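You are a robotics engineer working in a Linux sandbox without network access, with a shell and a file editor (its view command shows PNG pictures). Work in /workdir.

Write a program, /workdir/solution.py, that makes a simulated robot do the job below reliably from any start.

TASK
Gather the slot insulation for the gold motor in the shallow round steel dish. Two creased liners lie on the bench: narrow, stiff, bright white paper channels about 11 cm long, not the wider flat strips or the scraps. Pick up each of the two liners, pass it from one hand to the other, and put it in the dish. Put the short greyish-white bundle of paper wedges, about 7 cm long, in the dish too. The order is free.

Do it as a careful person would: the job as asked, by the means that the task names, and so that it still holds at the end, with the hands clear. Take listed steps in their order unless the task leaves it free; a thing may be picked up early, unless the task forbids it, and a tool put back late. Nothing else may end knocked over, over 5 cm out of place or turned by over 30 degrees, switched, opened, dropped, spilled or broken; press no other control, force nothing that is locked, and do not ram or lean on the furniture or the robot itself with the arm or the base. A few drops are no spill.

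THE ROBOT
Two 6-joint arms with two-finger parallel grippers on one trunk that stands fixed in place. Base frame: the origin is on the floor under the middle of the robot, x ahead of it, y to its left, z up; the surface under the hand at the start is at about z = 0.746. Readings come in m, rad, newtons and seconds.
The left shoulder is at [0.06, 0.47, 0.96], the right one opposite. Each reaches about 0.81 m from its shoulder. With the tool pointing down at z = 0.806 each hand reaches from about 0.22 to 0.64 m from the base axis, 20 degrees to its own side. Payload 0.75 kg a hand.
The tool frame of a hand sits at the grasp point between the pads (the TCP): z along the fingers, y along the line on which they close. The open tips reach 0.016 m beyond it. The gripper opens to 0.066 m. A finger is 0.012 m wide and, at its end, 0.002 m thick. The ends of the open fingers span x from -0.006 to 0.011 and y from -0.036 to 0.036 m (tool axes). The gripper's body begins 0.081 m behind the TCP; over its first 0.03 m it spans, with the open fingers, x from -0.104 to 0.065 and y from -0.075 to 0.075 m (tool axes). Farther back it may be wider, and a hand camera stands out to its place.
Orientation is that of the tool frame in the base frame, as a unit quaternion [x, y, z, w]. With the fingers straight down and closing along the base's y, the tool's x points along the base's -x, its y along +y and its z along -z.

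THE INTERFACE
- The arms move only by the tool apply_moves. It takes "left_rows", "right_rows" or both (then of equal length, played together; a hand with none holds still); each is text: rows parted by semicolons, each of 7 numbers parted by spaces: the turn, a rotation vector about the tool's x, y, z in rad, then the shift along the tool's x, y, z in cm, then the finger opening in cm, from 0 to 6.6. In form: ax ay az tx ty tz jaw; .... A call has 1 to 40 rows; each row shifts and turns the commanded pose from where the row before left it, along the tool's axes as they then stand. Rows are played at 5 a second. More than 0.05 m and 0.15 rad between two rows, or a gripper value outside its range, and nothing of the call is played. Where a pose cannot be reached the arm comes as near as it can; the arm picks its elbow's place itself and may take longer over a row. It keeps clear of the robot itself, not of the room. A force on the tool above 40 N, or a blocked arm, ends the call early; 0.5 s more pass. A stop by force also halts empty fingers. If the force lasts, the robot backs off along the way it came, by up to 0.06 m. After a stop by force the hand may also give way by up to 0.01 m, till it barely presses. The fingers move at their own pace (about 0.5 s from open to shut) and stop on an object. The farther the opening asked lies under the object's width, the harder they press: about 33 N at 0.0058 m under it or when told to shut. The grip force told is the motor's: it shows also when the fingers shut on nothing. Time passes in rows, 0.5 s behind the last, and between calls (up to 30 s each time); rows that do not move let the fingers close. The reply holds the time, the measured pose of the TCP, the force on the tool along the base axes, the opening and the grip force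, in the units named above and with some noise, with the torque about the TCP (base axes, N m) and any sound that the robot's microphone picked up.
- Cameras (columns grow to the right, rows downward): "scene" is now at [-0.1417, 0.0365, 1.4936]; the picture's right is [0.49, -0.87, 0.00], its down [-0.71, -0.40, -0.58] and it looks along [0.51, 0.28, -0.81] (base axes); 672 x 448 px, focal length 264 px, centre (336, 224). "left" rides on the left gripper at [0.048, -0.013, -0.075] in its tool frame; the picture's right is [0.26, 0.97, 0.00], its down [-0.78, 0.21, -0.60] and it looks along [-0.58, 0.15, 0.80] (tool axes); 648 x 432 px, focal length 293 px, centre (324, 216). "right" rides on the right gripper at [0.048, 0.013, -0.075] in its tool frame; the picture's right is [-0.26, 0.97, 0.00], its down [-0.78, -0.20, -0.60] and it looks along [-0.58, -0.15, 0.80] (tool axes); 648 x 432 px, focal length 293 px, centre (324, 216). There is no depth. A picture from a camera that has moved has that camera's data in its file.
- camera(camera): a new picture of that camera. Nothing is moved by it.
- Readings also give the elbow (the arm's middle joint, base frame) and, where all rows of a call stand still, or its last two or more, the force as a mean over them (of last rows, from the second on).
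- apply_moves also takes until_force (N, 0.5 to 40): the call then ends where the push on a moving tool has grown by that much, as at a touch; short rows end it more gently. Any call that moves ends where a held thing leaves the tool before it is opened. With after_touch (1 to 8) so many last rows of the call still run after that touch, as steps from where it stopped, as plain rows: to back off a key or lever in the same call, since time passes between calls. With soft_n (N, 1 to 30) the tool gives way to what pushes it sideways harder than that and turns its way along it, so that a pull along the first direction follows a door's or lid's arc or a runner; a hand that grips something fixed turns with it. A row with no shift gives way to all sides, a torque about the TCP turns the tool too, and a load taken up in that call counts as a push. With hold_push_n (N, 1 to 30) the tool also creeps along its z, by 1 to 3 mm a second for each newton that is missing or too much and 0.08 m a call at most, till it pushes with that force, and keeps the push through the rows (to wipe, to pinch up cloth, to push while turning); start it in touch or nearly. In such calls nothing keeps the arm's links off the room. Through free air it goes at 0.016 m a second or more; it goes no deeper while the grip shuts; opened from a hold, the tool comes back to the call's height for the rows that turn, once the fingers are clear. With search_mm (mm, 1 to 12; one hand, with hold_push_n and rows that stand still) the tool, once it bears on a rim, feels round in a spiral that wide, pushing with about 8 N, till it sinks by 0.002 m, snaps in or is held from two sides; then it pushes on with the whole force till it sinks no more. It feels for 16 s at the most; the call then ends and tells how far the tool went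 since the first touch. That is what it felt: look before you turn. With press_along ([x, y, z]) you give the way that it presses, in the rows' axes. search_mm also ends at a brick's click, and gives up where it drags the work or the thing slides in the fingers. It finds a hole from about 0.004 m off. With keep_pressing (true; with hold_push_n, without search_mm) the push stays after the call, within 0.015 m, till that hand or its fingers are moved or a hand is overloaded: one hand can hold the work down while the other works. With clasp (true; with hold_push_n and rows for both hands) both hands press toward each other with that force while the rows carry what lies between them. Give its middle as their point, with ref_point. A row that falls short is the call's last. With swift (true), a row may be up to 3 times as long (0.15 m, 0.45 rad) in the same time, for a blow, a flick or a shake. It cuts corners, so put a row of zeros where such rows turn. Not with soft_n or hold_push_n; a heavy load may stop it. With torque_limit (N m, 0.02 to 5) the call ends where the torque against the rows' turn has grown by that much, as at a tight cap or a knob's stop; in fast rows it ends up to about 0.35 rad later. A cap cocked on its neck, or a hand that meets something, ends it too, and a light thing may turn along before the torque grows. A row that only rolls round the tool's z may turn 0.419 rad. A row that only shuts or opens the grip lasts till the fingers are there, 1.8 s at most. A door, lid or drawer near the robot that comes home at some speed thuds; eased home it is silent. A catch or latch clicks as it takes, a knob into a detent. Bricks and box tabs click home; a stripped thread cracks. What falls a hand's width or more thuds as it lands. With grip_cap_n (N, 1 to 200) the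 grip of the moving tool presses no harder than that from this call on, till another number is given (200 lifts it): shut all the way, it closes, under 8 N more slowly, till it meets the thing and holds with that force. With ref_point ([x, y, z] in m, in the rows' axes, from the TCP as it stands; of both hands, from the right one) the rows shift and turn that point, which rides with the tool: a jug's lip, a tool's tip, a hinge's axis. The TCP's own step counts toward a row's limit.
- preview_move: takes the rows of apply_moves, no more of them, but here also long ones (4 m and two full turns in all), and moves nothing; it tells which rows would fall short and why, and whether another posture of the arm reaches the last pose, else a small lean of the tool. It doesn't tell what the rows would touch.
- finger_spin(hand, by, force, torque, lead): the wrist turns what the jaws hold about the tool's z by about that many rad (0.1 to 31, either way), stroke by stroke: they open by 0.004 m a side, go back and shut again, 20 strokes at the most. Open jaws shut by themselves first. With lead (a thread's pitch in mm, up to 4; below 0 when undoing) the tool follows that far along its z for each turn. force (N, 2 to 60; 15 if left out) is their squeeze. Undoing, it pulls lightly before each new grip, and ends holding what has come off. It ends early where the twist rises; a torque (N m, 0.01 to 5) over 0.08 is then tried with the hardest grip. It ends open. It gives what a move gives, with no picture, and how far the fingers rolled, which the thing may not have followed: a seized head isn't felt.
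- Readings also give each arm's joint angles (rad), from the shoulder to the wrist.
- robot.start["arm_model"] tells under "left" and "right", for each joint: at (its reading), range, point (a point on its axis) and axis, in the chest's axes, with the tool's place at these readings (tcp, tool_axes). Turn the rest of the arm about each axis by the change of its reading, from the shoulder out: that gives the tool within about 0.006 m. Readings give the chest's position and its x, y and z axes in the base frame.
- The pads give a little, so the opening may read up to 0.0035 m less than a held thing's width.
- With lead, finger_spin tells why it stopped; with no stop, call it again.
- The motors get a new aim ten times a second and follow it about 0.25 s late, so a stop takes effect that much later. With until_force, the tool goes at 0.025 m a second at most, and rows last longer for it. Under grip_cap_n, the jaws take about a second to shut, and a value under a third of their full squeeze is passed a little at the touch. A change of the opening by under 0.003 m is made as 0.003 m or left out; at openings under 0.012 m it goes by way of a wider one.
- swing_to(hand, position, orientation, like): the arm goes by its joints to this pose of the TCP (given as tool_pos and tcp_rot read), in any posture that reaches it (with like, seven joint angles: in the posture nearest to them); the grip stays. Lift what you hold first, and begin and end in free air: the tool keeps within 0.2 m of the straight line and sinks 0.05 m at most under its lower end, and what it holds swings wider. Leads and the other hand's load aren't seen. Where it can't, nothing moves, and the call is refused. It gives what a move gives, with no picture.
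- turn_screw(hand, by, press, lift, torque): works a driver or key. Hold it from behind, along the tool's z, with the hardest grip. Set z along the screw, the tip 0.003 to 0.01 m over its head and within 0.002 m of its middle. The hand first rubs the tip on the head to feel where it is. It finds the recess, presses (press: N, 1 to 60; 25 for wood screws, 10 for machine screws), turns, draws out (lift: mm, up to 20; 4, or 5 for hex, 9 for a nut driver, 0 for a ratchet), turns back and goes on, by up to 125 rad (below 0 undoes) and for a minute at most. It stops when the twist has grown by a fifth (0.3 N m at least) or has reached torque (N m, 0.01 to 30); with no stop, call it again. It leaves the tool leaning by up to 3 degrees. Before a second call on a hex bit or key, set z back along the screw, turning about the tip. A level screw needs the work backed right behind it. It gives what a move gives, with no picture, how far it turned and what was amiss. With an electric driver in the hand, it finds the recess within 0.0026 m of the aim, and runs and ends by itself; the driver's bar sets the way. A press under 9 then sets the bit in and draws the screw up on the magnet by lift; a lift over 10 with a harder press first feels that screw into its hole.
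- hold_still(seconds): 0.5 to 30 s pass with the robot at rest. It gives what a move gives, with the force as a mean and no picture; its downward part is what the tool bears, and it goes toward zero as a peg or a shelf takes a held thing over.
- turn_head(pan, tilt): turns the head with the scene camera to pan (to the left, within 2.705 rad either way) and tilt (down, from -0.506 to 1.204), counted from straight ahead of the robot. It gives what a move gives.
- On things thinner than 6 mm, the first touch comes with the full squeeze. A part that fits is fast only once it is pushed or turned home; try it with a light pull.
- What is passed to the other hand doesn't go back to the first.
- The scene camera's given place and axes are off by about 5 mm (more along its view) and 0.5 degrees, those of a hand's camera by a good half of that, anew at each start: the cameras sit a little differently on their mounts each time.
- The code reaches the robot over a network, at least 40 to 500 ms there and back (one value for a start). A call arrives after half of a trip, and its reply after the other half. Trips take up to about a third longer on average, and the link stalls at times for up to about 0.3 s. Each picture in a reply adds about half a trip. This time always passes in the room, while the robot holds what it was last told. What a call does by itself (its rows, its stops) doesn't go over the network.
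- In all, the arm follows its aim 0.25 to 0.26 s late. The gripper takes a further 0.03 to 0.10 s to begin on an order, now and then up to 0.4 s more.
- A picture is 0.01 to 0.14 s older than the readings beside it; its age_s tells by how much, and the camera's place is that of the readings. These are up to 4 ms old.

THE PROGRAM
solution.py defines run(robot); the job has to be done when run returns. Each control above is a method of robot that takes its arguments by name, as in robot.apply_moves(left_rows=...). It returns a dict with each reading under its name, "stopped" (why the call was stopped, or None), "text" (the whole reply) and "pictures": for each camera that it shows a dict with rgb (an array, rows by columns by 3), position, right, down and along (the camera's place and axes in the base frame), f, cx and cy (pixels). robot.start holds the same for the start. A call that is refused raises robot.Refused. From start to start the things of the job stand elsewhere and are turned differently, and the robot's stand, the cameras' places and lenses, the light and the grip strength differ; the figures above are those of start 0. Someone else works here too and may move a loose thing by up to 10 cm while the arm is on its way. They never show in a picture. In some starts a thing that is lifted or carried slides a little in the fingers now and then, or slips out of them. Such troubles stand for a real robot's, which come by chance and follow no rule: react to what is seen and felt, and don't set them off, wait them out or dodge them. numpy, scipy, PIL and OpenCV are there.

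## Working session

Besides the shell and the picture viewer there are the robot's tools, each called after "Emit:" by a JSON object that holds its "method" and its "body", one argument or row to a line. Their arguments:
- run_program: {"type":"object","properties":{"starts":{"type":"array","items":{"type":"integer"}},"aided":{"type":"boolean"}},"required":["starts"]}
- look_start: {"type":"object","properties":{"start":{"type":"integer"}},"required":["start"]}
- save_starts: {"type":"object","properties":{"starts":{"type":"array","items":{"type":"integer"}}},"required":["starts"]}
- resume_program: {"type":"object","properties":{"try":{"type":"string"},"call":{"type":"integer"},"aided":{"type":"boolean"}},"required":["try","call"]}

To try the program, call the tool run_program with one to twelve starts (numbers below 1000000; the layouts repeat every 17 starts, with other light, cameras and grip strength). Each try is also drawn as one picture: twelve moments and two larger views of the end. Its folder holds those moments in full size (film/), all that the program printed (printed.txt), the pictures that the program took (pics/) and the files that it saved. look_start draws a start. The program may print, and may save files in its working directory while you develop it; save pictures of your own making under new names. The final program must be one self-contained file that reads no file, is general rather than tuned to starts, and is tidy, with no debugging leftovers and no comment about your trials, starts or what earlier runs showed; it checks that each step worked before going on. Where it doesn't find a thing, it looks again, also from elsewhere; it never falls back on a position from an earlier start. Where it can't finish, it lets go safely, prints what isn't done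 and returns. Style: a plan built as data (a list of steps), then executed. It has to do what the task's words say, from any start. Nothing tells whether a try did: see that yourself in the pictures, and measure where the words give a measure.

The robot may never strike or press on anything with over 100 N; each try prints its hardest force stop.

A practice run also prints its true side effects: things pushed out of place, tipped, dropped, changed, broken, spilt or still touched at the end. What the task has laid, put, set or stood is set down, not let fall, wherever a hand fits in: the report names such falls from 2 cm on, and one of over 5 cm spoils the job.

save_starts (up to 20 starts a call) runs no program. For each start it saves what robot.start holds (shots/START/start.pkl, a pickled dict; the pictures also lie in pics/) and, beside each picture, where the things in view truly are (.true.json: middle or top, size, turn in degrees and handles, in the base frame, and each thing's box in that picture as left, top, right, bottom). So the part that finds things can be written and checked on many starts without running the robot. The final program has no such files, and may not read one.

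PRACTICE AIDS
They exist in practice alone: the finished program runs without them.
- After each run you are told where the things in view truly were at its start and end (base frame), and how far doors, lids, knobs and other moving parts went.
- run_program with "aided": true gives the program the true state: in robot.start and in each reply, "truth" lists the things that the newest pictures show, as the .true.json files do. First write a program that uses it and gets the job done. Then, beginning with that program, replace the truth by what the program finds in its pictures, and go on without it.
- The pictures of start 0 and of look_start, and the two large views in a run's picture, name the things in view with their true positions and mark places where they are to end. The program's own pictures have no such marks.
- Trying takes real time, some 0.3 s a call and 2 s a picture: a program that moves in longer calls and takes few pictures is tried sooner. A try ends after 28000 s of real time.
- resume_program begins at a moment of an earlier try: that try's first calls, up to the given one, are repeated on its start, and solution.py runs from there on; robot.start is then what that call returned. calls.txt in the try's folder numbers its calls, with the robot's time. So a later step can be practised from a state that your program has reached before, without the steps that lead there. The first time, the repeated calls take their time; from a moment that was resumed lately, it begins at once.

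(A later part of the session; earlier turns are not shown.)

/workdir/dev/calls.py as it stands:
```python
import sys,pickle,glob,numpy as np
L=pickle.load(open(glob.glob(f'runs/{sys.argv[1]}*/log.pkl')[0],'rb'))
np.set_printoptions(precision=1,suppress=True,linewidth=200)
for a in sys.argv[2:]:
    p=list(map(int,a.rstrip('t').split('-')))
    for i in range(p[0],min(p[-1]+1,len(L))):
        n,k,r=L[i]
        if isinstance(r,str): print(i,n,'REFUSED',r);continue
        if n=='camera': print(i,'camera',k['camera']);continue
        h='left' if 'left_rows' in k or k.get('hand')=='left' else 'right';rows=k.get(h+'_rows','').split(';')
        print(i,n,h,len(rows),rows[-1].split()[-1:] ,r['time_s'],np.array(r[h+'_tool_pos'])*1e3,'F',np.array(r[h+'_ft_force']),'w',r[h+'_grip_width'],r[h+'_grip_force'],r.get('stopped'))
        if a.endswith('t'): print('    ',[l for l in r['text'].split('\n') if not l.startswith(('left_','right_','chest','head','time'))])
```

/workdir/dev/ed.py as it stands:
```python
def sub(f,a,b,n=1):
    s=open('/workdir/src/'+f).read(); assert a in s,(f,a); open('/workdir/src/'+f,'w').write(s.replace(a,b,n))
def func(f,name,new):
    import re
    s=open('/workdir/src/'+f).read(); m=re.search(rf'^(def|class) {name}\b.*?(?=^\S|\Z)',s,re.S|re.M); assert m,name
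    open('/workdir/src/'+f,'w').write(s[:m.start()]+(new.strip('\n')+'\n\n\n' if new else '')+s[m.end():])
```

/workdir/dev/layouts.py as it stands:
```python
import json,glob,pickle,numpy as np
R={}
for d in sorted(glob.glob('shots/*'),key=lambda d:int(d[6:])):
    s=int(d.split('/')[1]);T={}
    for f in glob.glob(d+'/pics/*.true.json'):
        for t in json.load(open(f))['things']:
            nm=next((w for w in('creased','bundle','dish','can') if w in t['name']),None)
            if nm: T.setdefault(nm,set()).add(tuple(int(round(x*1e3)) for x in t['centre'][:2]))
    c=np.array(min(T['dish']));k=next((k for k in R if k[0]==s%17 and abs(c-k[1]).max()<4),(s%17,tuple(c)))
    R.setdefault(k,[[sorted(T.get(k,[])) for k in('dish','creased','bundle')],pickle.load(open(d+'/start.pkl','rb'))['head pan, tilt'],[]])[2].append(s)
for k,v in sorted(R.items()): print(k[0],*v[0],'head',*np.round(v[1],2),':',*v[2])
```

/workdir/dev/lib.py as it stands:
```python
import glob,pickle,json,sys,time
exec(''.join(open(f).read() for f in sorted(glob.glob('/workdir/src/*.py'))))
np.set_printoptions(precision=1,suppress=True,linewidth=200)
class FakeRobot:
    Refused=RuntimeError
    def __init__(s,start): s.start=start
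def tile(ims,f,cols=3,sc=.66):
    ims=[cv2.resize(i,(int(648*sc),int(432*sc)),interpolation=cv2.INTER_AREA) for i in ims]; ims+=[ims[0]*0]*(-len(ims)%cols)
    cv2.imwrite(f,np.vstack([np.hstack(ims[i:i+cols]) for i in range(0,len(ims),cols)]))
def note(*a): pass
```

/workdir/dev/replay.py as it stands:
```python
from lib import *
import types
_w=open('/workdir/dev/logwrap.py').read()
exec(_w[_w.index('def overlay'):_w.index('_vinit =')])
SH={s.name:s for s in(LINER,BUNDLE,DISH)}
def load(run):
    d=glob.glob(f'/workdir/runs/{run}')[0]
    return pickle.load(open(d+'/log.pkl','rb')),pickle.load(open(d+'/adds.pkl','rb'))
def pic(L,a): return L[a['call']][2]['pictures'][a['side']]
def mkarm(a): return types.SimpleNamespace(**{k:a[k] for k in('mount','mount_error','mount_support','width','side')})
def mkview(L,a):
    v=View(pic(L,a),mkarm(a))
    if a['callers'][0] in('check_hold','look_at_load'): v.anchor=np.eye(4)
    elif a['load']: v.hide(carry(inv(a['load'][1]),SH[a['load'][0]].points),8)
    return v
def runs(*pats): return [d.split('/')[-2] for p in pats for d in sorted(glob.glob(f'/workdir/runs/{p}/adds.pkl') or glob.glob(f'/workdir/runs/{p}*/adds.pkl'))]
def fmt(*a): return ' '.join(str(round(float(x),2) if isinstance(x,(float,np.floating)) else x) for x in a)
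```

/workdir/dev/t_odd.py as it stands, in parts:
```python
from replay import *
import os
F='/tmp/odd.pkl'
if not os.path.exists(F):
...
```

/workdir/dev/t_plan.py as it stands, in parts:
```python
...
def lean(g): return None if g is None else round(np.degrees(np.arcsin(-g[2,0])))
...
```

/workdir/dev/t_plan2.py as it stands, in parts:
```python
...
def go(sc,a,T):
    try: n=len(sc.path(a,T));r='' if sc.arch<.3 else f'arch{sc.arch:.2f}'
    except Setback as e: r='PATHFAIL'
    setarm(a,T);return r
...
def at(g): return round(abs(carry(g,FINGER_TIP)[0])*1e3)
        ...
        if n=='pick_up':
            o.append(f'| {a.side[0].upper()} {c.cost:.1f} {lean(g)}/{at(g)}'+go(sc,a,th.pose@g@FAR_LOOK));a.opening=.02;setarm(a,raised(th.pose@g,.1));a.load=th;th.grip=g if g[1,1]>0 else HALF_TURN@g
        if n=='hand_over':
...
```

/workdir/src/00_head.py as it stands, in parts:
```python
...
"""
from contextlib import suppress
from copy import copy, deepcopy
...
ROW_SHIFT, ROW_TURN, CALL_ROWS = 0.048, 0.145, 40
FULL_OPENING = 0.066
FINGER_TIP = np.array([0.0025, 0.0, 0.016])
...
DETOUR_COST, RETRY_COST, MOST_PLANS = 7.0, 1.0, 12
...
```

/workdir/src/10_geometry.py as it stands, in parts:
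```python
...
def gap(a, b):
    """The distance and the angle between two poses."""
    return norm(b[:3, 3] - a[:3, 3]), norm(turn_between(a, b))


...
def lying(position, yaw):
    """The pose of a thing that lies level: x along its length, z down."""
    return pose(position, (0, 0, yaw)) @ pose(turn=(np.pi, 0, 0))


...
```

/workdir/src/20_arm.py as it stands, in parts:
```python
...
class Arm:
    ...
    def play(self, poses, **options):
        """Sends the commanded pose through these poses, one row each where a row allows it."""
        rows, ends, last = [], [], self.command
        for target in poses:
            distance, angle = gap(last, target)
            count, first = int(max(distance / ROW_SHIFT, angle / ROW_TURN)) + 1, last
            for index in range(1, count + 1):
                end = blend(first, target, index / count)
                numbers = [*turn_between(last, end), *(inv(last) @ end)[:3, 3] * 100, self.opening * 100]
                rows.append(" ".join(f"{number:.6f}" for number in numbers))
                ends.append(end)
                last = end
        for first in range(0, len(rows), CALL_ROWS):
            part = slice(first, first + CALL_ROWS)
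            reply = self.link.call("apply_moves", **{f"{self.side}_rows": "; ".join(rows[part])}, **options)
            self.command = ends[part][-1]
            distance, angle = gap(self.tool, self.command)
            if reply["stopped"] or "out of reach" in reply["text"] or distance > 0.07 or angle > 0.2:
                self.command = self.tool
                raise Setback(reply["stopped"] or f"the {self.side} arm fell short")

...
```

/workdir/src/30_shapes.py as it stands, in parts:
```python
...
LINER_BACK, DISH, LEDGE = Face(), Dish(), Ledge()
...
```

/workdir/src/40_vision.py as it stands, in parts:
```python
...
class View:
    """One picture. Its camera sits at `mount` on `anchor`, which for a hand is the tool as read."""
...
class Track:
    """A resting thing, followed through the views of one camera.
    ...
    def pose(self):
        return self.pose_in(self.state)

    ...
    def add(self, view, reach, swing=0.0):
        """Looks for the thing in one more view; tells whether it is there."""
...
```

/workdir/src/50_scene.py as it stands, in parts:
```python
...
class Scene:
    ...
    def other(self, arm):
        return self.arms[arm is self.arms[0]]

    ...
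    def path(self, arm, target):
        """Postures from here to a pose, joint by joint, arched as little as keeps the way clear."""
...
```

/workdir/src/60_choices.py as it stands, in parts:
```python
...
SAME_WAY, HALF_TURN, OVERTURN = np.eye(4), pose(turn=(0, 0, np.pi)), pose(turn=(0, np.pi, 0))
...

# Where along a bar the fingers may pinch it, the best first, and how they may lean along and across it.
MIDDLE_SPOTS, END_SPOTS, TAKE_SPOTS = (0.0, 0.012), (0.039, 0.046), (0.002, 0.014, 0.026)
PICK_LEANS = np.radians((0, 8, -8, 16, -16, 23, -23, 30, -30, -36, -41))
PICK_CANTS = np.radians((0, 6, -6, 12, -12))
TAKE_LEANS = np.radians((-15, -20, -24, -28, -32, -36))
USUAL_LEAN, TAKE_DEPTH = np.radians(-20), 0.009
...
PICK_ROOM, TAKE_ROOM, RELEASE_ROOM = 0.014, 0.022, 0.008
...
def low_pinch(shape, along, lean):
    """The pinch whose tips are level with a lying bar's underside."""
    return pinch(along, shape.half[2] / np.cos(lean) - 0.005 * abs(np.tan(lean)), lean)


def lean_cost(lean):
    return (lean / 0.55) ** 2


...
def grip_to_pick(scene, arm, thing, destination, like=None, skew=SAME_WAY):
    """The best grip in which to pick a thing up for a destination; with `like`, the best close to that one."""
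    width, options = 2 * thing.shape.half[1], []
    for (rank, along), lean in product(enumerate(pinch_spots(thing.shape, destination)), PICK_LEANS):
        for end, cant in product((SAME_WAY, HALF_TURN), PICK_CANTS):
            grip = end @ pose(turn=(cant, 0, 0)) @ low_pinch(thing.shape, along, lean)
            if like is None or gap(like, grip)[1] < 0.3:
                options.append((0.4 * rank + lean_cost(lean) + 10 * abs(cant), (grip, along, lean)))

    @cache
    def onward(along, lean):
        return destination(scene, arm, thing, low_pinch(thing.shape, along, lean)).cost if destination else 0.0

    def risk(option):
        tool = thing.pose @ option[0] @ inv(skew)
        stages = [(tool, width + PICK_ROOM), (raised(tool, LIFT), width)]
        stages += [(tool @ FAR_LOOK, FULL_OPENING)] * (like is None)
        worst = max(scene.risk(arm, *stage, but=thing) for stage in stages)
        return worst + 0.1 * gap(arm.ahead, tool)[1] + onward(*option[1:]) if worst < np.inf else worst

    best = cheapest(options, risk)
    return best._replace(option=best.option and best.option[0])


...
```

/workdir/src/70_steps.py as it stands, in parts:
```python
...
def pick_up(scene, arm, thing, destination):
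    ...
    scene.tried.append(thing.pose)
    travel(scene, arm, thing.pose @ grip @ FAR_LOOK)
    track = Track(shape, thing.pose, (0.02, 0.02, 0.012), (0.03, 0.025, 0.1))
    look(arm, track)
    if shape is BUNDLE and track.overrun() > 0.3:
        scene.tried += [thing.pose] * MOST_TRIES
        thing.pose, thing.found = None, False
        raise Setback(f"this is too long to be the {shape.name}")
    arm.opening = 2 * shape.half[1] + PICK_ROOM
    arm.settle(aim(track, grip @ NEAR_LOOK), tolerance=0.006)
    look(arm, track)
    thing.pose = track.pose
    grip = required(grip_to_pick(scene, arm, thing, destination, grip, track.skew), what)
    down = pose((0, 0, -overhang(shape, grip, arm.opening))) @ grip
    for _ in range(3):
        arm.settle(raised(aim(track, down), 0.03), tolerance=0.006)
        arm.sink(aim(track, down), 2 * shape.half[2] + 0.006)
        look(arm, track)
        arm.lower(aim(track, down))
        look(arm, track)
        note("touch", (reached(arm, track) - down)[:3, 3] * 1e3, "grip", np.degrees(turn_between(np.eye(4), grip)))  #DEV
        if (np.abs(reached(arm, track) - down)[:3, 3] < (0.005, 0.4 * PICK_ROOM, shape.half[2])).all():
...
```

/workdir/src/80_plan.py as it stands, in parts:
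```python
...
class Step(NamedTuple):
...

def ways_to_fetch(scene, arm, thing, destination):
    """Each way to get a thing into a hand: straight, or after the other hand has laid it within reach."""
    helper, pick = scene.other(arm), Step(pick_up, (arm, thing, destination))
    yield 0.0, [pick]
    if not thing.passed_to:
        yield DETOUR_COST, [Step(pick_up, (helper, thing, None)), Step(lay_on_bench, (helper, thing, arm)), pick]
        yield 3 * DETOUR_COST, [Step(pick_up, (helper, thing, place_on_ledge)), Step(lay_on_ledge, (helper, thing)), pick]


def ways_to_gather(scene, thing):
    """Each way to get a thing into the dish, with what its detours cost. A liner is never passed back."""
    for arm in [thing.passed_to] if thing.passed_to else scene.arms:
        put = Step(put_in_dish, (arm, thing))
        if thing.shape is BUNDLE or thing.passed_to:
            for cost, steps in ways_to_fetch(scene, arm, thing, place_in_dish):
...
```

```bash
cd /workdir; sed -n 1,22p dev/t_plan.py; python3 dev/layouts.py | sed 's/[][]//g; s/, /,/g' | cut -c1-130; python3 dev/calls.py 019_start5 54-57t | cut -c1-260;  python3 dev/calls.py 020_start123456 78-92 | cut -c1-120
```

```text
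from lib import *
def mk(s):
    st=pickle.load(open(f'shots/{s}/start.pkl','rb'));sc=Scene(FakeRobot(st));T={}
    for c in('scene','left','right'):
        for t in json.load(open(f'shots/{s}/pics/000_{c}.true.json'))['things']: T[(t['name'],tuple(t['centre']))]=t
    T=list(T.values());it=iter(sc.things[:2]);b=None
    for t in T:
        n=t['name'];c=np.array(t['centre'])
        if 'creased' in n: th=next(it);th.pose=lying(c,np.radians(t[K]+90));th.found=True;sc.bench=c[2]-.004
        if 'bundle' in n: th=sc.things[2];th.pose=lying(c,np.radians(t[K]+90));th.found=True;b=c
        if 'dish' in n: sc.dish=lying(c-[0,0,.018],0)
        if 'varnish' in n: sc.can=c
    if sc.can is None: sc.can=b+[.15,-.1,0]
    sc.bench_points=[carry(t.pose,t.shape.points) for t in sc.things if t.found]+[sc.dish[:3,3]]
    for a in sc.arms:
        sc.link.readings[a.side+'_tool_pos']=a.home[:3,3];sc.link.readings[a.side+'_tcp_rot']=Rotation.from_matrix(a.home[:3,:3]).as_quat()
    return sc
K=[k for k in json.load(open(f'shots/0/pics/000_scene.true.json'))['things'][0] if 'yaw' in k or 'turn' in k][0]
def lean(g): return None if g is None else round(np.degrees(np.arcsin(-g[2,0])))
if __name__=='__main__':
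  for s in range(17):
    sc=mk(s);t0=time.time();o=[f'{s:2}']
0 (490,94) (257,-18),(324,257) (392,-117) head 0.51 0.95 : 0 51 68 85
0 (579,817) (346,815),(493,574) (659,599) head 0.92 0.47 : 17
0 (597,-51) (364,-163),(431,112) (500,-262) head -0.08 0.84 : 34
1 (531,-24) (292,-48),(387,96) (415,-241) head -0.35 0.87 : 1 18 35
1 (648,113) (409,89),(504,233) (532,-104) head 0.39 0.88 : 52
2 (577,87) (376,-127),(396,180) (477,-143) head 0.19 1.02 : 2 19 36 53
3 (520,125) (352,55),(357,262) (420,-115) head 0.43 0.88 : 3 20 37 54
4 (473,1) (238,-48),(241,123) (432,-173) head 0.26 1.0 : 4 21
4 (574,-46) (339,-96),(342,75) (533,-220) head -0.08 0.87 : 55
4 (661,-644) (460,-513),(583,-394) (509,-738) head -0.76 0.72 : 38
5 (573,19) (325,91),(477,166) (419,-113) head 0.05 1.07 : 39
5 (578,-18) (352,-142),(407,19) (563,-220) head 0.25 0.78 : 5 22 56
6 (435,88) (250,128),(257,61) (424,-168) head -0.11 1.01 : 40 74
6 (530,-17) (345,23),(351,-44) (518,-273) head -0.43 0.85 : 57
6 (535,83) (350,123),(357,55) (524,-173) head -0.04 0.79 : 6 91
6 (634,-614) (488,-507),(531,-455) (444,-786) head -0.39 0.61 : 23
7 (505,-304) (250,-297),(320,-91) (262,-417) head -0.58 1.09 : 7
7 (572,142) (291,162),(386,-33) (480,-110) head -0.08 0.92 : 24 41 58 75 92
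8 (458,-20) (230,146),(280,53) (401,-136) head -0.04 1.0 : 42 59
8 (558,-27) (330,140),(380,46) (501,-143) head -0.02 0.77 : 8 25
9 (430,14) (260,-29),(423,225) (422,-137) head -0.11 1.07 : 9 26
9 (479,-38) (309,-80),(472,174) (471,-188) head -0.04 1.08 : 43 60
10 (571,-40) (391,-24),(402,172) (423,-220) head 0.31 0.87 : 10 27 44 61 78
11 (482,-49) (240,34),(398,83) (417,-188) head -0.11 0.89 : 28 62 79
11 (581,-58) (340,25),(498,74) (517,-197) head 0.33 0.96 : 11
11 (590,41) (349,124),(507,173) (526,-97) head 0.12 0.97 : 45
12 (510,-28) (279,-102),(300,48) (486,-178) head -0.38 1.02 : 12 29 46 63
13 (482,43) (335,20),(407,206) (450,-131) head 0.35 1.01 : 13 30 47 64
14 (543,40) (256,35),(353,166) (473,-116) head -0.17 0.87 : 14
14 (591,-12) (305,-17),(401,115) (521,-168) head 0.0 0.91 : 31 48 82
14 (612,-716) (406,-517),(567,-492) (453,-777) head -0.4 0.73 : 65
15 (499,3) (355,-57),(390,185) (470,-162) head -0.25 0.76 : 15 32 66
15 (568,761) (362,814),(509,617) (664,625) head 1.09 0.87 : 49
16 (466,38) (297,57),(439,219) (494,-119) head 0.31 0.88 : 16 33 50 67
54 apply_moves right 3 ['0.000000'] 114.7 [581.  -21.6 795.3] F [-5.5 -5.7  8.2] w 0.0141 15.1 None
     ["right joints allow a turn about the tool's z of: [2.967, -2.967]"]
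55 apply_moves right 3 ['0.000000'] 116.1 [581.1 -21.5 795.3] F [ 9.8  7.6 10.2] w 0.0141 14.9 None
     ["right joints allow a turn about the tool's z of: [2.967, -3.142]"]
56 apply_moves right 2 ['2.210000'] 117.7 [581.1 -20.5 796.2] F [6.8 6.3 0.8] w 0.0219 0.0 None
     ["right hand out of reach, approached as far as the arm can: row 1 (row 1: the arm can't take that pose from this posture; short by 0.0 m and 0.052 rad)", "right joints allow a turn about the tool's z of: [2.967, -2.967]"]
57 hold_still right 1 [] 119.4 [581.1 -20.5 796.2] F [7.9 7.4 0.5] w 0.0219 0.0 None
     []
78 camera right
79 apply_moves right 3 ['2.900000'] 162.8 [354.7 152.1 778.9] F [ -8.2 -26.7   5.8] w 0.0292 0.1 None
80 apply_moves right 3 ['2.900000'] 164.2 [355.2 152.9 777.6] F [ -8.2 -29.1   7.3] w 0.0292 0.0 None
81 apply_moves right 3 ['2.900000'] 165.5 [355.6 153.5 778. ] F [-1.  -0.3  4.9] w 0.0292 0.1 None
82 apply_moves right 3 ['2.900000'] 166.9 [355.6 153.8 777.6] F [1.8 7.4 6.6] w 0.0289 0.0 None
83 apply_moves right 3 ['2.900000'] 168.2 [355.8 153.9 777.7] F [-2.5 -2.4  7.2] w 0.0289 0.1 None
84 apply_moves right 3 ['2.900000'] 169.6 [355.7 154.  777.6] F [ 2.8 13.6  6.1] w 0.0289 0.0 None
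85 apply_moves right 3 ['2.900000'] 170.9 [355.7 153.7 777.5] F [ 2.8 11.4  6.9] w 0.0289 0.0 None
86 apply_moves right 3 ['2.900000'] 172.3 [355.8 153.5 777.6] F [-0.4  4.4  3.8] w 0.0294 1.1 None
87 apply_moves right 3 ['2.900000'] 173.7 [355.8 153.3 777.7] F [ -5.6 -15.7   5.6] w 0.0294 0.0 None
88 apply_moves right 3 ['2.900000'] 175.0 [355.8 153.3 777.7] F [-1.5 -8.4  8.4] w 0.0294 0.9 None
89 apply_moves right 3 ['2.900000'] 176.3 [355.7 153.3 777.6] F [ 5.3 18.8  5.8] w 0.0294 0.9 None
90 apply_moves right 3 ['2.900000'] 177.7 [355.6 153.4 777.6] F [1.7 1.  7.7] w 0.0294 0.3 None
91 camera right
92 apply_moves right 6 ['2.900000'] 181.1 [355.2 152.9 807.4] F [ 3.6  5.7 -8.5] w 0.0292 0.2 None
```

Emit:
{"method": "save_starts", "body": {
  "starts": [200,201,202,203,204,205,206,207,208,209,210,211,212,213,214,215,216,217,218,10009]
}}

```text
shots/200: start.pkl, pics/000_scene.true.json, pics/000_right.true.json, pics/000_left.true.json
shots/201: start.pkl, pics/000_scene.true.json, pics/000_right.true.json, pics/000_left.true.json
shots/202: start.pkl, pics/000_scene.true.json, pics/000_right.true.json, pics/000_left.true.json
shots/203: start.pkl, pics/000_scene.true.json, pics/000_right.true.json, pics/000_left.true.json
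shots/204: start.pkl, pics/000_scene.true.json, pics/000_right.true.json, pics/000_left.true.json
shots/205: start.pkl, pics/000_scene.true.json, pics/000_right.true.json, pics/000_left.true.json
shots/206: start.pkl, pics/000_scene.true.json, pics/000_right.true.json, pics/000_left.true.json
shots/207: start.pkl, pics/000_scene.true.json, pics/000_right.true.json, pics/000_left.true.json
shots/208: start.pkl, pics/000_scene.true.json, pics/000_right.true.json, pics/000_left.true.json
shots/209: start.pkl, pics/000_scene.true.json, pics/000_right.true.json, pics/000_left.true.json
shots/210: start.pkl, pics/000_scene.true.json, pics/000_right.true.json, pics/000_left.true.json
shots/211: start.pkl, pics/000_scene.true.json, pics/000_right.true.json, pics/000_left.true.json
shots/212: start.pkl, pics/000_scene.true.json, pics/000_right.true.json, pics/000_left.true.json
shots/213: start.pkl, pics/000_scene.true.json, pics/000_right.true.json, pics/000_left.true.json
shots/214: start.pkl, pics/000_scene.true.json, pics/000_right.true.json, pics/000_left.true.json
shots/215: start.pkl, pics/000_scene.true.json, pics/000_right.true.json, pics/000_left.true.json
shots/216: start.pkl, pics/000_scene.true.json, pics/000_right.true.json, pics/000_left.true.json
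shots/217: start.pkl, pics/000_scene.true.json, pics/000_right.true.json, pics/000_left.true.json
shots/218: start.pkl, pics/000_scene.true.json, pics/000_right.true.json, pics/000_left.true.json
shots/10009: start.pkl, pics/000_scene.true.json, pics/000_right.true.json, pics/000_left.true.json
```

Emit:
{"method": "save_starts", "body": {
  "starts": [219,220,221,222,223,224,225,226,227,228,229,230,231,232,233,234,235,236,237,238]
}}

```text
shots/219: start.pkl, pics/000_scene.true.json, pics/000_right.true.json, pics/000_left.true.json
shots/220: start.pkl, pics/000_scene.true.json, pics/000_right.true.json, pics/000_left.true.json
shots/221: start.pkl, pics/000_scene.true.json, pics/000_right.true.json, pics/000_left.true.json
shots/222: start.pkl, pics/000_scene.true.json, pics/000_right.true.json, pics/000_left.true.json
shots/223: start.pkl, pics/000_scene.true.json, pics/000_right.true.json, pics/000_left.true.json
shots/224: start.pkl, pics/000_scene.true.json, pics/000_right.true.json, pics/000_left.true.json
shots/225: start.pkl, pics/000_scene.true.json, pics/000_right.true.json, pics/000_left.true.json
shots/226: start.pkl, pics/000_scene.true.json, pics/000_right.true.json, pics/000_left.true.json
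shots/227: start.pkl, pics/000_scene.true.json, pics/000_right.true.json, pics/000_left.true.json
shots/228: start.pkl, pics/000_scene.true.json, pics/000_right.true.json, pics/000_left.true.json
shots/229: start.pkl, pics/000_scene.true.json, pics/000_right.true.json, pics/000_left.true.json
shots/230: start.pkl, pics/000_scene.true.json, pics/000_right.true.json, pics/000_left.true.json
shots/231: start.pkl, pics/000_scene.true.json, pics/000_right.true.json, pics/000_left.true.json
shots/232: start.pkl, pics/000_scene.true.json, pics/000_right.true.json, pics/000_left.true.json
shots/233: start.pkl, pics/000_scene.true.json, pics/000_right.true.json, pics/000_left.true.json
shots/234: start.pkl, pics/000_scene.true.json, pics/000_right.true.json, pics/000_left.true.json
shots/235: start.pkl, pics/000_scene.true.json, pics/000_right.true.json, pics/000_left.true.json
shots/236: start.pkl, pics/000_scene.true.json, pics/000_right.true.json, pics/000_left.true.json
shots/237: start.pkl, pics/000_scene.true.json, pics/000_right.true.json, pics/000_left.true.json
shots/238: start.pkl, pics/000_scene.true.json, pics/000_right.true.json, pics/000_left.true.json
```

Emit:
{"method": "save_starts", "body": {
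  "starts": [239,240,241,242,243,244,245,246,247,248,249,250,251,252,253,254,255,256,257,258]
}}

```text
shots/239: start.pkl, pics/000_scene.true.json, pics/000_right.true.json, pics/000_left.true.json
shots/240: start.pkl, pics/000_scene.true.json, pics/000_right.true.json, pics/000_left.true.json
shots/241: start.pkl, pics/000_scene.true.json, pics/000_right.true.json, pics/000_left.true.json
shots/242: start.pkl, pics/000_scene.true.json, pics/000_right.true.json, pics/000_left.true.json
shots/243: start.pkl, pics/000_scene.true.json, pics/000_right.true.json, pics/000_left.true.json
shots/244: start.pkl, pics/000_scene.true.json, pics/000_right.true.json, pics/000_left.true.json
shots/245: start.pkl, pics/000_scene.true.json, pics/000_right.true.json, pics/000_left.true.json
shots/246: start.pkl, pics/000_scene.true.json, pics/000_right.true.json, pics/000_left.true.json
shots/247: start.pkl, pics/000_scene.true.json, pics/000_right.true.json, pics/000_left.true.json
shots/248: start.pkl, pics/000_scene.true.json, pics/000_right.true.json, pics/000_left.true.json
shots/249: start.pkl, pics/000_scene.true.json, pics/000_right.true.json, pics/000_left.true.json
shots/250: start.pkl, pics/000_scene.true.json, pics/000_right.true.json, pics/000_left.true.json
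shots/251: start.pkl, pics/000_scene.true.json, pics/000_right.true.json, pics/000_left.true.json
shots/252: start.pkl, pics/000_scene.true.json, pics/000_right.true.json, pics/000_left.true.json
shots/253: start.pkl, pics/000_scene.true.json, pics/000_right.true.json, pics/000_left.true.json
shots/254: start.pkl, pics/000_scene.true.json, pics/000_right.true.json, pics/000_left.true.json
shots/255: start.pkl, pics/000_scene.true.json, pics/000_right.true.json, pics/000_left.true.json
shots/256: start.pkl, pics/000_scene.true.json, pics/000_right.true.json, pics/000_left.true.json
shots/257: start.pkl, pics/000_scene.true.json, pics/000_right.true.json, pics/000_left.true.json
shots/258: start.pkl, pics/000_scene.true.json, pics/000_right.true.json, pics/000_left.true.json
```

Emit:
{"method": "save_starts", "body": {
  "starts": [259,260,261,262,263,264,265,266,267,268,269,270,271,272,273,274,275,276,277,278]
}}

```text
shots/259: start.pkl, pics/000_scene.true.json, pics/000_right.true.json, pics/000_left.true.json
shots/260: start.pkl, pics/000_scene.true.json, pics/000_right.true.json, pics/000_left.true.json
shots/261: start.pkl, pics/000_scene.true.json, pics/000_right.true.json, pics/000_left.true.json
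shots/262: start.pkl, pics/000_scene.true.json, pics/000_right.true.json, pics/000_left.true.json
shots/263: start.pkl, pics/000_scene.true.json, pics/000_right.true.json, pics/000_left.true.json
shots/264: start.pkl, pics/000_scene.true.json, pics/000_right.true.json, pics/000_left.true.json
shots/265: start.pkl, pics/000_scene.true.json, pics/000_right.true.json, pics/000_left.true.json
shots/266: start.pkl, pics/000_scene.true.json, pics/000_right.true.json, pics/000_left.true.json
shots/267: start.pkl, pics/000_scene.true.json, pics/000_right.true.json, pics/000_left.true.json
shots/268: start.pkl, pics/000_scene.true.json, pics/000_right.true.json, pics/000_left.true.json
shots/269: start.pkl, pics/000_scene.true.json, pics/000_right.true.json, pics/000_left.true.json
shots/270: start.pkl, pics/000_scene.true.json, pics/000_right.true.json, pics/000_left.true.json
shots/271: start.pkl, pics/000_scene.true.json, pics/000_right.true.json, pics/000_left.true.json
shots/272: start.pkl, pics/000_scene.true.json, pics/000_right.true.json, pics/000_left.true.json
shots/273: start.pkl, pics/000_scene.true.json, pics/000_right.true.json, pics/000_left.true.json
shots/274: start.pkl, pics/000_scene.true.json, pics/000_right.true.json, pics/000_left.true.json
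shots/275: start.pkl, pics/000_scene.true.json, pics/000_right.true.json, pics/000_left.true.json
shots/276: start.pkl, pics/000_scene.true.json, pics/000_right.true.json, pics/000_left.true.json
shots/277: start.pkl, pics/000_scene.true.json, pics/000_right.true.json, pics/000_left.true.json
shots/278: start.pkl, pics/000_scene.true.json, pics/000_right.true.json, pics/000_left.true.json
```

Emit:
{"method": "save_starts", "body": {
  "starts": [279,280,281,282,283,284,285,286,287,288,289,290,291,292,293,294,295,296,297,298]
}}

```text
shots/279: start.pkl, pics/000_scene.true.json, pics/000_right.true.json, pics/000_left.true.json
shots/280: start.pkl, pics/000_scene.true.json, pics/000_right.true.json, pics/000_left.true.json
shots/281: start.pkl, pics/000_scene.true.json, pics/000_right.true.json, pics/000_left.true.json
shots/282: start.pkl, pics/000_scene.true.json, pics/000_right.true.json, pics/000_left.true.json
shots/283: start.pkl, pics/000_scene.true.json, pics/000_right.true.json, pics/000_left.true.json
shots/284: start.pkl, pics/000_scene.true.json, pics/000_right.true.json, pics/000_left.true.json
shots/285: start.pkl, pics/000_scene.true.json, pics/000_right.true.json, pics/000_left.true.json
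shots/286: start.pkl, pics/000_scene.true.json, pics/000_right.true.json, pics/000_left.true.json
shots/287: start.pkl, pics/000_scene.true.json, pics/000_right.true.json, pics/000_left.true.json
shots/288: start.pkl, pics/000_scene.true.json, pics/000_right.true.json, pics/000_left.true.json
shots/289: start.pkl, pics/000_scene.true.json, pics/000_right.true.json, pics/000_left.true.json
shots/290: start.pkl, pics/000_scene.true.json, pics/000_right.true.json, pics/000_left.true.json
shots/291: start.pkl, pics/000_scene.true.json, pics/000_right.true.json, pics/000_left.true.json
shots/292: start.pkl, pics/000_scene.true.json, pics/000_right.true.json, pics/000_left.true.json
shots/293: start.pkl, pics/000_scene.true.json, pics/000_right.true.json, pics/000_left.true.json
shots/294: start.pkl, pics/000_scene.true.json, pics/000_right.true.json, pics/000_left.true.json
shots/295: start.pkl, pics/000_scene.true.json, pics/000_right.true.json, pics/000_left.true.json
shots/296: start.pkl, pics/000_scene.true.json, pics/000_right.true.json, pics/000_left.true.json
shots/297: start.pkl, pics/000_scene.true.json, pics/000_right.true.json, pics/000_left.true.json
shots/298: start.pkl, pics/000_scene.true.json, pics/000_right.true.json, pics/000_left.true.json
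```

Emit:
{"method": "save_starts", "body": {
  "starts": [299,300,301,302,303,304,305,306,307,308,309,310,311,312,313,314,315,316,317,318]
}}

```text
shots/299: start.pkl, pics/000_scene.true.json, pics/000_right.true.json, pics/000_left.true.json
shots/300: start.pkl, pics/000_scene.true.json, pics/000_right.true.json, pics/000_left.true.json
shots/301: start.pkl, pics/000_scene.true.json, pics/000_right.true.json, pics/000_left.true.json
shots/302: start.pkl, pics/000_scene.true.json, pics/000_right.true.json, pics/000_left.true.json
shots/303: start.pkl, pics/000_scene.true.json, pics/000_right.true.json, pics/000_left.true.json
shots/304: start.pkl, pics/000_scene.true.json, pics/000_right.true.json, pics/000_left.true.json
shots/305: start.pkl, pics/000_scene.true.json, pics/000_right.true.json, pics/000_left.true.json
shots/306: start.pkl, pics/000_scene.true.json, pics/000_right.true.json, pics/000_left.true.json
shots/307: start.pkl, pics/000_scene.true.json, pics/000_right.true.json, pics/000_left.true.json
shots/308: start.pkl, pics/000_scene.true.json, pics/000_right.true.json, pics/000_left.true.json
shots/309: start.pkl, pics/000_scene.true.json, pics/000_right.true.json, pics/000_left.true.json
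shots/310: start.pkl, pics/000_scene.true.json, pics/000_right.true.json, pics/000_left.true.json
shots/311: start.pkl, pics/000_scene.true.json, pics/000_right.true.json, pics/000_left.true.json
shots/312: start.pkl, pics/000_scene.true.json, pics/000_right.true.json, pics/000_left.true.json
shots/313: start.pkl, pics/000_scene.true.json, pics/000_right.true.json, pics/000_left.true.json
shots/314: start.pkl, pics/000_scene.true.json, pics/000_right.true.json, pics/000_left.true.json
shots/315: start.pkl, pics/000_scene.true.json, pics/000_right.true.json, pics/000_left.true.json
shots/316: start.pkl, pics/000_scene.true.json, pics/000_right.true.json, pics/000_left.true.json
shots/317: start.pkl, pics/000_scene.true.json, pics/000_right.true.json, pics/000_left.true.json
shots/318: start.pkl, pics/000_scene.true.json, pics/000_right.true.json, pics/000_left.true.json
```

```bash
cd /workdir; python3 dev/layouts.py | sed 's/[][]//g; s/, /,/g' > /tmp/lay.txt; wc -l /tmp/lay.txt; grep -E ": (2[0-9][0-9]|3[0-9][0-9]|10009)" /tmp/lay.txt | cut -c1-130; grep -E ": (17|23|38|49|65|7)( |$)" /tmp/lay.txt | sed 's/.*://'
```

```text
45 /tmp/lay.txt
0 (540,96) (307,-15),(374,259) (442,-115) head 0.1 0.84 : 204 289
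0 (653,750) (420,748),(567,506) (733,531) head 0.44 0.66 : 272
2 (787,-595) (493,-604),(725,-401) (554,-686) head -0.26 0.65 : 223
3 (696,-673) (527,-604),(677,-461) (455,-772) head -0.92 0.76 : 258
5 (516,127) (289,3),(344,164) (501,-75) head 0.04 0.78 : 209 277
7 (614,696) (401,511),(606,441) (727,452) head 0.6 0.59 : 296
7 (622,145) (341,164),(436,-31) (530,-108) head -0.01 0.96 : 211 262
9 (481,63) (311,20),(474,274) (473,-88) head -0.07 0.81 : 213 264 281
10 (703,-205) (523,-189),(534,7) (555,-386) head -0.32 0.85 : 214
11 (536,-4) (295,79),(453,128) (472,-143) head -0.43 0.83 : 215
13 (694,-705) (574,-617),(756,-537) (549,-805) head -0.45 0.66 : 10009
 17 255
 38 242
 23
 7
 65 201 252 303
 49
```

```bash
cd /workdir; cat > /tmp/e.py <<'E'
import sys; sys.path.insert(0,'dev')
from ed import *
sub('20_arm.py','''            self.command = ends[part][-1]
            distance, angle = gap(self.tool, self.command)
            if reply["stopped"] or "out of reach" in reply["text"] or distance''','''            cut_short = re.search(r"out of reach.*?row (\\d+)", reply["text"])
            self.command = ends[part][int(cut_short[1]) - 1 if cut_short else -1]
            distance, angle = gap(self.tool, ends[part][-1])
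            if reply["stopped"] or distance''')
sub('00_head.py','from contextlib','import re\nfrom contextlib')
s=open('dev/t_plan.py').read()
s=s.replace("n=t['name'];c=np.array(t['centre'])","n=t['name'];c=np.array(t['centre']);c[:2]+=(c[:2]-[-.14,0])*float(os.environ.get('OUT',0))").replace("def mk","import os\ndef mk")
s=s.replace("if sc.can is None: sc.can=b+[.15,-.1,0]","if sc.can is None: sc.can=b+pose(turn=(0,0,by))[:3,:3]@[.15,-.1,0]").replace("th.found=True;b=c","th.found=True;b=c;by=np.radians(t[K]-93)")
open('dev/t_plan.py','w').write(s)
E
python3 /tmp/e.py; (python3 dev/t_plan2.py 204 272 223 258 209 296 211 213 214 215 10009 > /tmp/p0.txt &  OUT=.025 python3 dev/t_plan2.py 272 223 258 296 211 214 10009 17 > /tmp/p1.txt; wait); cat /tmp/p0.txt; echo; cat /tmp/p1.txt
```

```text
204 13s | R 0.4 -8/39 meet 1.3 -24/2 put 0.9 z-4 | L 0.2 0/39 meet 1.1 -36/21 put 7.2 z-22 | R 0.8 8/1 BENCH 0.8 | L 1.6 -23/2 put 0.6 z-22 
272 8s | L 1.2 0/46 LEDGE 0.8 | R 1.6 0/46 meet 4.1 -32/3 put 1.6 z-4 | L 1.2 0/46 LEDGE 0.8 | R 1.6 0/46 meet 4.1 -32/3 put 1.6 z-4 | L 6.5 -36/9 put 1.4 z-14 
223 4s | R 1.1 0/46 LEDGE 0.8 | L 1.6 0/46 meet 4.1 -36/21 put 6.3 z-15 | R 2.5 -23/45 LEDGE 1.0 | L 1.6 0/46 meet 4.1 -36/21 put 6.6 z-17 | R 6.3 -41/9 put 3.7 z-22 
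258 8s | R 1.0 0/46 LEDGE 0.8 | L 1.6 0/46 meet 4.1 -36/3 put 1.8 z-4 | R 4.5 -8/46 LEDGE 0.8 | L 1.6 0/46 meet 4.1 -36/3 put 1.9 z-4 | R 2.9 -30/3 put 1.7 z-14 
209 9s | R 0.7 -8/39 meet 1.3 -20/1 put 0.6 z-4 | R 5.4 -22/38 meet 1.5 -20/1 put 0.6 z-4 | R 1.5 16/2 BENCH 0.6 | L 1.2 -16/2 put 0.5 z-14 
296 7s | L 1.0 0/46 LEDGE 0.8 | R 1.6 0/46 meet 4.2 -24/2 put 0.7 z-4 | L 1.5 0/46 LEDGE 0.8 | R 1.6 0/46 meet 4.2 -24/2 put 0.8 z-4 | L 6.0 -29/9 put 1.0 z-14 
211 9s | R 0.7 -8/39 meet 1.3 -32/3 put 1.4 z-4 | R 3.6 -30/38 meet 1.5 -32/3 put 1.5 z-4 | R 1.5 -23/2 BENCH 1.0 | L 2.6 -30/3 put 1.1 z-14 
213 11s | R 1.2 8/39 meet 1.3 -24/2 put 0.7 z-4 | L 0.1 0/39 meet 1.3 -36/3 put 3.7 z-11 | R 3.5 -36/3 put 1.7 z-22 
214 6s | L 1.5 -23/38 meet 2.8 -36/3 put 3.2 z-4 | R 0.4 -8/39 BENCH 4.3 | L 2.3 -30/38 meet 2.9 -36/3 put 3.3 z-4 | R 4.0 -36/3 put 2.5 z-14 
215 9s | L 0.4 -8/39 meet 1.2 -36/3 put 1.9 z-4 | L 0.5 8/39 meet 1.0 -36/3 put 2.0 z-4 | R 3.1 -30/9 put 1.5 z-14 
10009 3s | R 1.4 0/46 LEDGE 0.8 | L 1.6 0/46 meet 4.1 -36/3 put 2.1 z-4 | R 3.4 -36/3 put 1.6 z-14 UNFINISHED

272 6s | L 1.2 0/46 LEDGE 0.8 | R 1.6 0/46 meet 4.1 -36/3 put 2.3 z-4 | L 1.3 0/46 LEDGE 0.8 | R 1.6 0/46 meet 4.1 -36/3 put 2.5 z-4 | L 9.0 -35/9 put 2.3 z-14 
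223 4s | R 11.1 -41/9 put 8.5 z-14 UNFINISHED
258 7s | R 1.1 0/46 LEDGE 0.8 | L 1.6 0/46 meet 4.1 -36/3 put 3.0 z-4 | R 5.8 -8/46 LEDGE 0.8 | L 1.6 0/46 meet 4.1 -36/3 put 3.3 z-4 | R 3.9 -36/3 put 2.3 z-14 
296 7s | L 1.0 0/46 LEDGE 0.8 | R 1.6 0/46 meet 4.1 -28/2 put 1.0 z-4 | L 1.6 -8/46 LEDGE 0.9 | R 1.6 0/46 meet 4.1 -28/2 put 1.0 z-4 | L 8.0 -35/9 put 1.6 z-14 
211 8s | R 0.8 -16/38 meet 1.5 -32/3 put 1.8 z-4 | R 3.7 -36/38 meet 1.6 -36/3 put 1.9 z-4 | R 1.6 -23/2 BENCH 1.1 | L 2.9 -30/3 put 1.6 z-14 
214 5s | L 1.8 -30/38 meet 3.2 -36/9 put 4.3 z-4 | R 1.4 -8/46 LEDGE 0.9 | L 1.6 0/46 meet 2.8 -36/9 put 5.1 z-17 | R 4.5 -36/9 put 2.6 z-22 
10009 2s | R 1.7 0/46 LEDGE 0.8 | L 1.6 0/46 meet 4.1 -36/9 put 3.3 z-4 | R 4.6 -36/9 put 2.4 z-14 UNFINISHED
17 9s | L 1.1 0/46 LEDGE 0.8 | R 1.6 0/46 meet 4.1 -32/3 put 1.4 z-4 | L 1.2 0/46 LEDGE 0.8 | R 1.6 0/46 meet 4.1 -32/3 put 1.5 z-4 | L 3.5 -30/9 put 1.0 z-14 
```

```bash
cd /workdir; cat > /tmp/e.py <<'E'
import sys; sys.path.insert(0,'dev')
from ed import *
sub('60_choices.py','''30, -30, -36, -41))
PICK_CANTS = np.radians((0, 6, -6, 12, -12))
TAKE_LEANS = np.radians((-15, -20, -24, -28, -32, -36))''','''30, -30, -36, -41))
PICK_CANTS, PICK_TWISTS = np.radians((0, 6, -6, 12, -12)), np.radians((0, 20, -20, 35, -35))
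TAKE_LEANS = np.radians((-15, -20, -24, -28, -32, -36, -41, -46))''')
sub('60_choices.py','''# Where along a bar the fingers may pinch it, the best first, and how they may lean along and across it.''',
'''# Where along a bar the fingers may pinch it, the best first, and how they may lean along it, cant across it
# and, for the last bit of reach, be twisted against it, so that it turns as they shut.''')
sub('60_choices.py','''    return (lean / 0.55) ** 2
''','''    return (lean / 0.55) ** 2 + 20 * max(abs(lean) - 0.63, 0)


def pick_opening(shape, grip):
    """The opening at which the fingers pass on both sides of a bar."""
    askew = grip[0, 1] / grip[1, 1]
    return (2 * shape.half[1] + PICK_ROOM) * np.hypot(1, askew) + FINGER_WIDTH * abs(askew)
''')
sub('00_head.py','FULL_OPENING = 0.066','FULL_OPENING, FINGER_WIDTH = 0.066, 0.012')
sub('60_choices.py','''        for end, cant in product((SAME_WAY, HALF_TURN), PICK_CANTS):
            grip = end @ pose(turn=(cant, 0, 0)) @ low_pinch(thing.shape, along, lean)
            if like is None or gap(like, grip)[1] < 0.3:
                options.append((0.4 * rank + lean_cost(lean) + 10 * abs(cant), (grip, along, lean)))
''','''        for end, cant, twist in product((SAME_WAY, HALF_TURN), PICK_CANTS, PICK_TWISTS):
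            grip = end @ pose((along, 0, 0), (0, 0, twist)) @ pose(turn=(cant, 0, 0)) @ low_pinch(thing.shape, 0, lean)
            if like is None or gap(like, grip)[1] < 0.3:
                cost = 0.4 * rank + lean_cost(lean) + 10 * abs(cant) + 2 * DETOUR_COST * abs(twist) ** 0.5
                options.append((cost, (grip, along, lean)))
''')
sub('60_choices.py','(tool, width + PICK_ROOM)','(tool, pick_opening(thing.shape, option[0]))')
sub('70_steps.py','''    arm.opening = 2 * shape.half[1] + PICK_ROOM
''','''    arm.opening = pick_opening(shape, grip)
''')
sub('70_steps.py','''    down = pose((0, 0, -overhang''','''    arm.opening = pick_opening(shape, grip)
    down = pose((0, 0, -overhang''')
s=open('dev/t_plan2.py').read()
s=s.replace("{lean(g)}/{at(g)}'+go(sc,a,th.pose","{lean(g)}/{at(g)}/tw{np.degrees(np.arctan(g[0,1]/g[1,1])):.0f}'+go(sc,a,th.pose");open('dev/t_plan2.py','w').write(s)
E
python3 /tmp/e.py; (python3 dev/t_plan2.py 204 272 223 209 296 214 10009 > /tmp/p0.txt &  OUT=.025 python3 dev/t_plan2.py 272 223 258 296 214 10009 > /tmp/p1.txt; wait); cat /tmp/p0.txt; echo; cat /tmp/p1.txt
```

```text
204 16s | R 0.4 -8/39/tw0 meet 1.3 -24/2 put 0.9 z-4 | L 0.2 0/39/tw0 meet 1.0 -46/20 put 6.3 z-11 | R 0.8 8/1/tw0 BENCH 0.8 | L 1.6 -23/2/tw0 put 0.6 z-22 
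272 11s | L 1.2 0/46/tw0 LEDGE 0.8 | R 1.6 0/46/tw0 meet 4.1 -32/3 put 1.6 z-4 | L 1.2 0/46/tw0 LEDGE 0.8 | R 1.6 0/46/tw0 meet 4.1 -32/3 put 1.6 z-4 | L 6.5 -36/9/tw0 put 1.4 z-14 
223 6s | R 1.1 0/46/tw0 LEDGE 0.8 | L 1.6 0/46/tw0 meet 4.0 -46/20 put 4.8 z-4 | R 2.5 -23/45/tw0 LEDGE 1.0 | L 1.6 0/46/tw0 meet 4.0 -46/20 put 5.8 z-11 | R 6.3 -36/9/tw0 put 4.3 z-25 
209 16s | R 0.7 -8/39/tw0 meet 1.3 -20/1 put 0.6 z-4 | R 5.4 -22/38/tw0 meet 1.5 -20/1 put 0.6 z-4 | R 1.5 16/2/tw0 BENCH 0.6 | L 1.2 -16/2/tw0 put 0.5 z-14 
296 9s | L 1.0 0/46/tw0 LEDGE 0.8 | R 1.6 0/46/tw0 meet 4.2 -24/2 put 0.7 z-4 | L 1.5 0/46/tw0 LEDGE 0.8 | R 1.6 0/46/tw0 meet 4.2 -24/2 put 0.8 z-4 | L 6.0 -29/9/tw0 put 1.0 z-14 
214 10s | L 1.5 -23/38/tw0 meet 2.8 -41/4 put 2.9 z-4 | R 0.4 -8/39/tw0 BENCH 4.3 | L 2.3 -30/38/tw0 meet 3.0 -41/4 put 3.0 z-4 | R 4.0 -36/3/tw0 put 2.5 z-14 
10009 11s | R 1.4 0/46/tw0 LEDGE 0.8 | L 1.6 0/46/tw0 meet 4.1 -36/3 put 2.1 z-4 | R 20.3 -35/46/tw-35 LEDGE 1.7 | L 1.6 0/46/tw0 meet 4.1 -36/3 put 2.3 z-4 | R 3.4 -36/3/tw0 put 1.6 z-14 

272 9s | L 1.2 0/46/tw0 LEDGE 0.8 | R 1.6 0/46/tw0 meet 4.1 -36/3 put 2.3 z-4 | L 1.3 0/46/tw0 LEDGE 0.8 | R 1.6 0/46/tw0 meet 4.1 -36/3 put 2.5 z-4 | L 9.0 -35/9/tw0 put 2.3 z-14 
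223 8s | R 1.1 0/46/tw0 LEDGE 0.8 | L 1.6 0/46/tw0 meet 4.0 -46/20 put 10.3 z-15 | R 3.0 -30/45/tw0 LEDGE 1.1 | L 1.6 0/46/tw0 meet 4.0 -41/20 put 9.0 z-22 | R 10.5 -41/9/tw0 put 6.3 z-29 
258 9s | R 1.1 0/46/tw0 LEDGE 0.8 | L 1.6 0/46/tw0 meet 4.1 -36/3 put 3.0 z-4 | R 5.8 -8/46/tw0 LEDGE 0.8 | L 1.6 0/46/tw0 meet 4.0 -41/4 put 3.0 z-4 | R 3.9 -36/3/tw0 put 2.3 z-14 
296 9s | L 1.0 0/46/tw0 LEDGE 0.8 | R 1.6 0/46/tw0 meet 4.1 -28/2 put 1.0 z-4 | L 1.6 -8/46/tw0 LEDGE 0.9 | R 1.6 0/46/tw0 meet 4.1 -28/2 put 1.0 z-4 | L 8.0 -35/9/tw0 put 1.6 z-14 
214 7s | L 1.8 -30/38/tw0 meet 3.2 -41/8 put 3.8 z-4 | R 1.4 -8/46/tw0 LEDGE 0.9 | L 1.6 0/46/tw0 meet 2.8 -41/8 put 4.7 z-11 | R 4.5 -36/9/tw0 put 2.6 z-22 
10009 4s | R 1.7 0/46/tw0 LEDGE 0.8 | L 1.6 0/46/tw0 meet 4.0 -41/4 put 3.3 z-4 | R 4.6 -36/9/tw0 put 2.4 z-14 UNFINISHED
```

```bash
cd /workdir; cat > /tmp/e.py <<'E'
import sys; sys.path.insert(0,'dev')
from ed import *
sub('60_choices.py','(0, 20, -20, 35, -35)','(0, 30, -30, 45, -45)')
sub('60_choices.py','2 * DETOUR_COST * abs(twist) ** 0.5','2 * DETOUR_COST * bool(twist) + 8 * abs(twist)')
func('80_plan.py','ways_to_fetch','''
def ways_to_fetch(scene, arm, thing, destination):
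    """Each way to get a thing into a hand: straight, or after the other hand has laid it within reach."""
    def by_bench(picker):
        return [Step(pick_up, (helper, thing, None)), Step(lay_on_bench, (helper, thing, picker))]

    helper, straight = scene.other(arm), [Step(pick_up, (arm, thing, destination))]
    by_ledge = [Step(pick_up, (helper, thing, place_on_ledge)), Step(lay_on_ledge, (helper, thing))]
    yield 0.0, straight
    if not thing.passed_to:
        yield DETOUR_COST, by_bench(arm) + straight
        yield 3 * DETOUR_COST, by_ledge + straight
        yield 4 * DETOUR_COST, by_bench(helper) + by_ledge + straight
''')
E
python3 /tmp/e.py; (OUT=.025 python3 dev/t_plan2.py 10009;OUT=.035 python3 dev/t_plan2.py 10009 223) & cat > /tmp/a.py <<'E'
import sys; sys.path.insert(0,'dev')
from replay import *
R=[]
for f in sorted(glob.glob('shots/*/start.pkl')):
    d=f[:-9];p=pickle.load(open(f,'rb'))['pictures']['scene'];T=[t for t in json.load(open(d+'pics/000_scene.true.json'))['things'] if 'dish' in t['name']]
    if not T: continue
    c=np.array(T[0]['centre'])-[0,0,.0075];v=View(p);o=[]
    for zd,sd in((.004,.015),(.012,.004),(.05,.001)):
        DISH.size_doubt=(sd,.045);t=Track(DISH,lying((*c[:2],.763),0),(.06,.06,zd),(.02,.02,.001),skew_doubt=.002)
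        if t.add(v,.04) and t.support>.8: o.append((t.pose[:3,3]-c)*1e3)
    if len(o)==3: R.append((norm(c[:2]),o))
for far in 0,1:
    E=np.array([o for r,o in R if (r>.75)==far]);print(len(E),'mean',E.mean(0).ravel(),'std',E.std(0).ravel(),'max',norm(E,axis=2).max(0))
E
python3 /tmp/a.py; wait
```

```text
10009 7s | R 1.7 0/46/tw0 LEDGE 0.8 | L 1.6 0/46/tw0 meet 4.0 -41/4 put 3.3 z-4 | R 4.6 -36/9/tw0 put 2.4 z-14 UNFINISHED
10009 7s | R 1.8 -8/46/tw0 LEDGE 0.9 | L 1.6 0/46/tw0 meet 4.0 -41/8 put 3.7 z-4 | R 5.4 -36/9/tw0 put 3.1 z-14 UNFINISHED
223 20s UNFINISHED
174 mean [ -1.4   0.2   1.   -6.2   0.1   6.2 -10.3  -0.   10.5] std [8.6 5.6 4.9 5.9 5.5 4.7 6.1 5.6 7.4] max [24.4 25.3 36.2]
4 mean [  4.3  -3.8  -8.3  -3.1  -3.1  -1.1 -17.5  -1.5  13.2] std [10.8  7.1  0.5  8.9  5.6  2.7  5.1 14.8  7.2] max [21.8 17.7 36.1]
```

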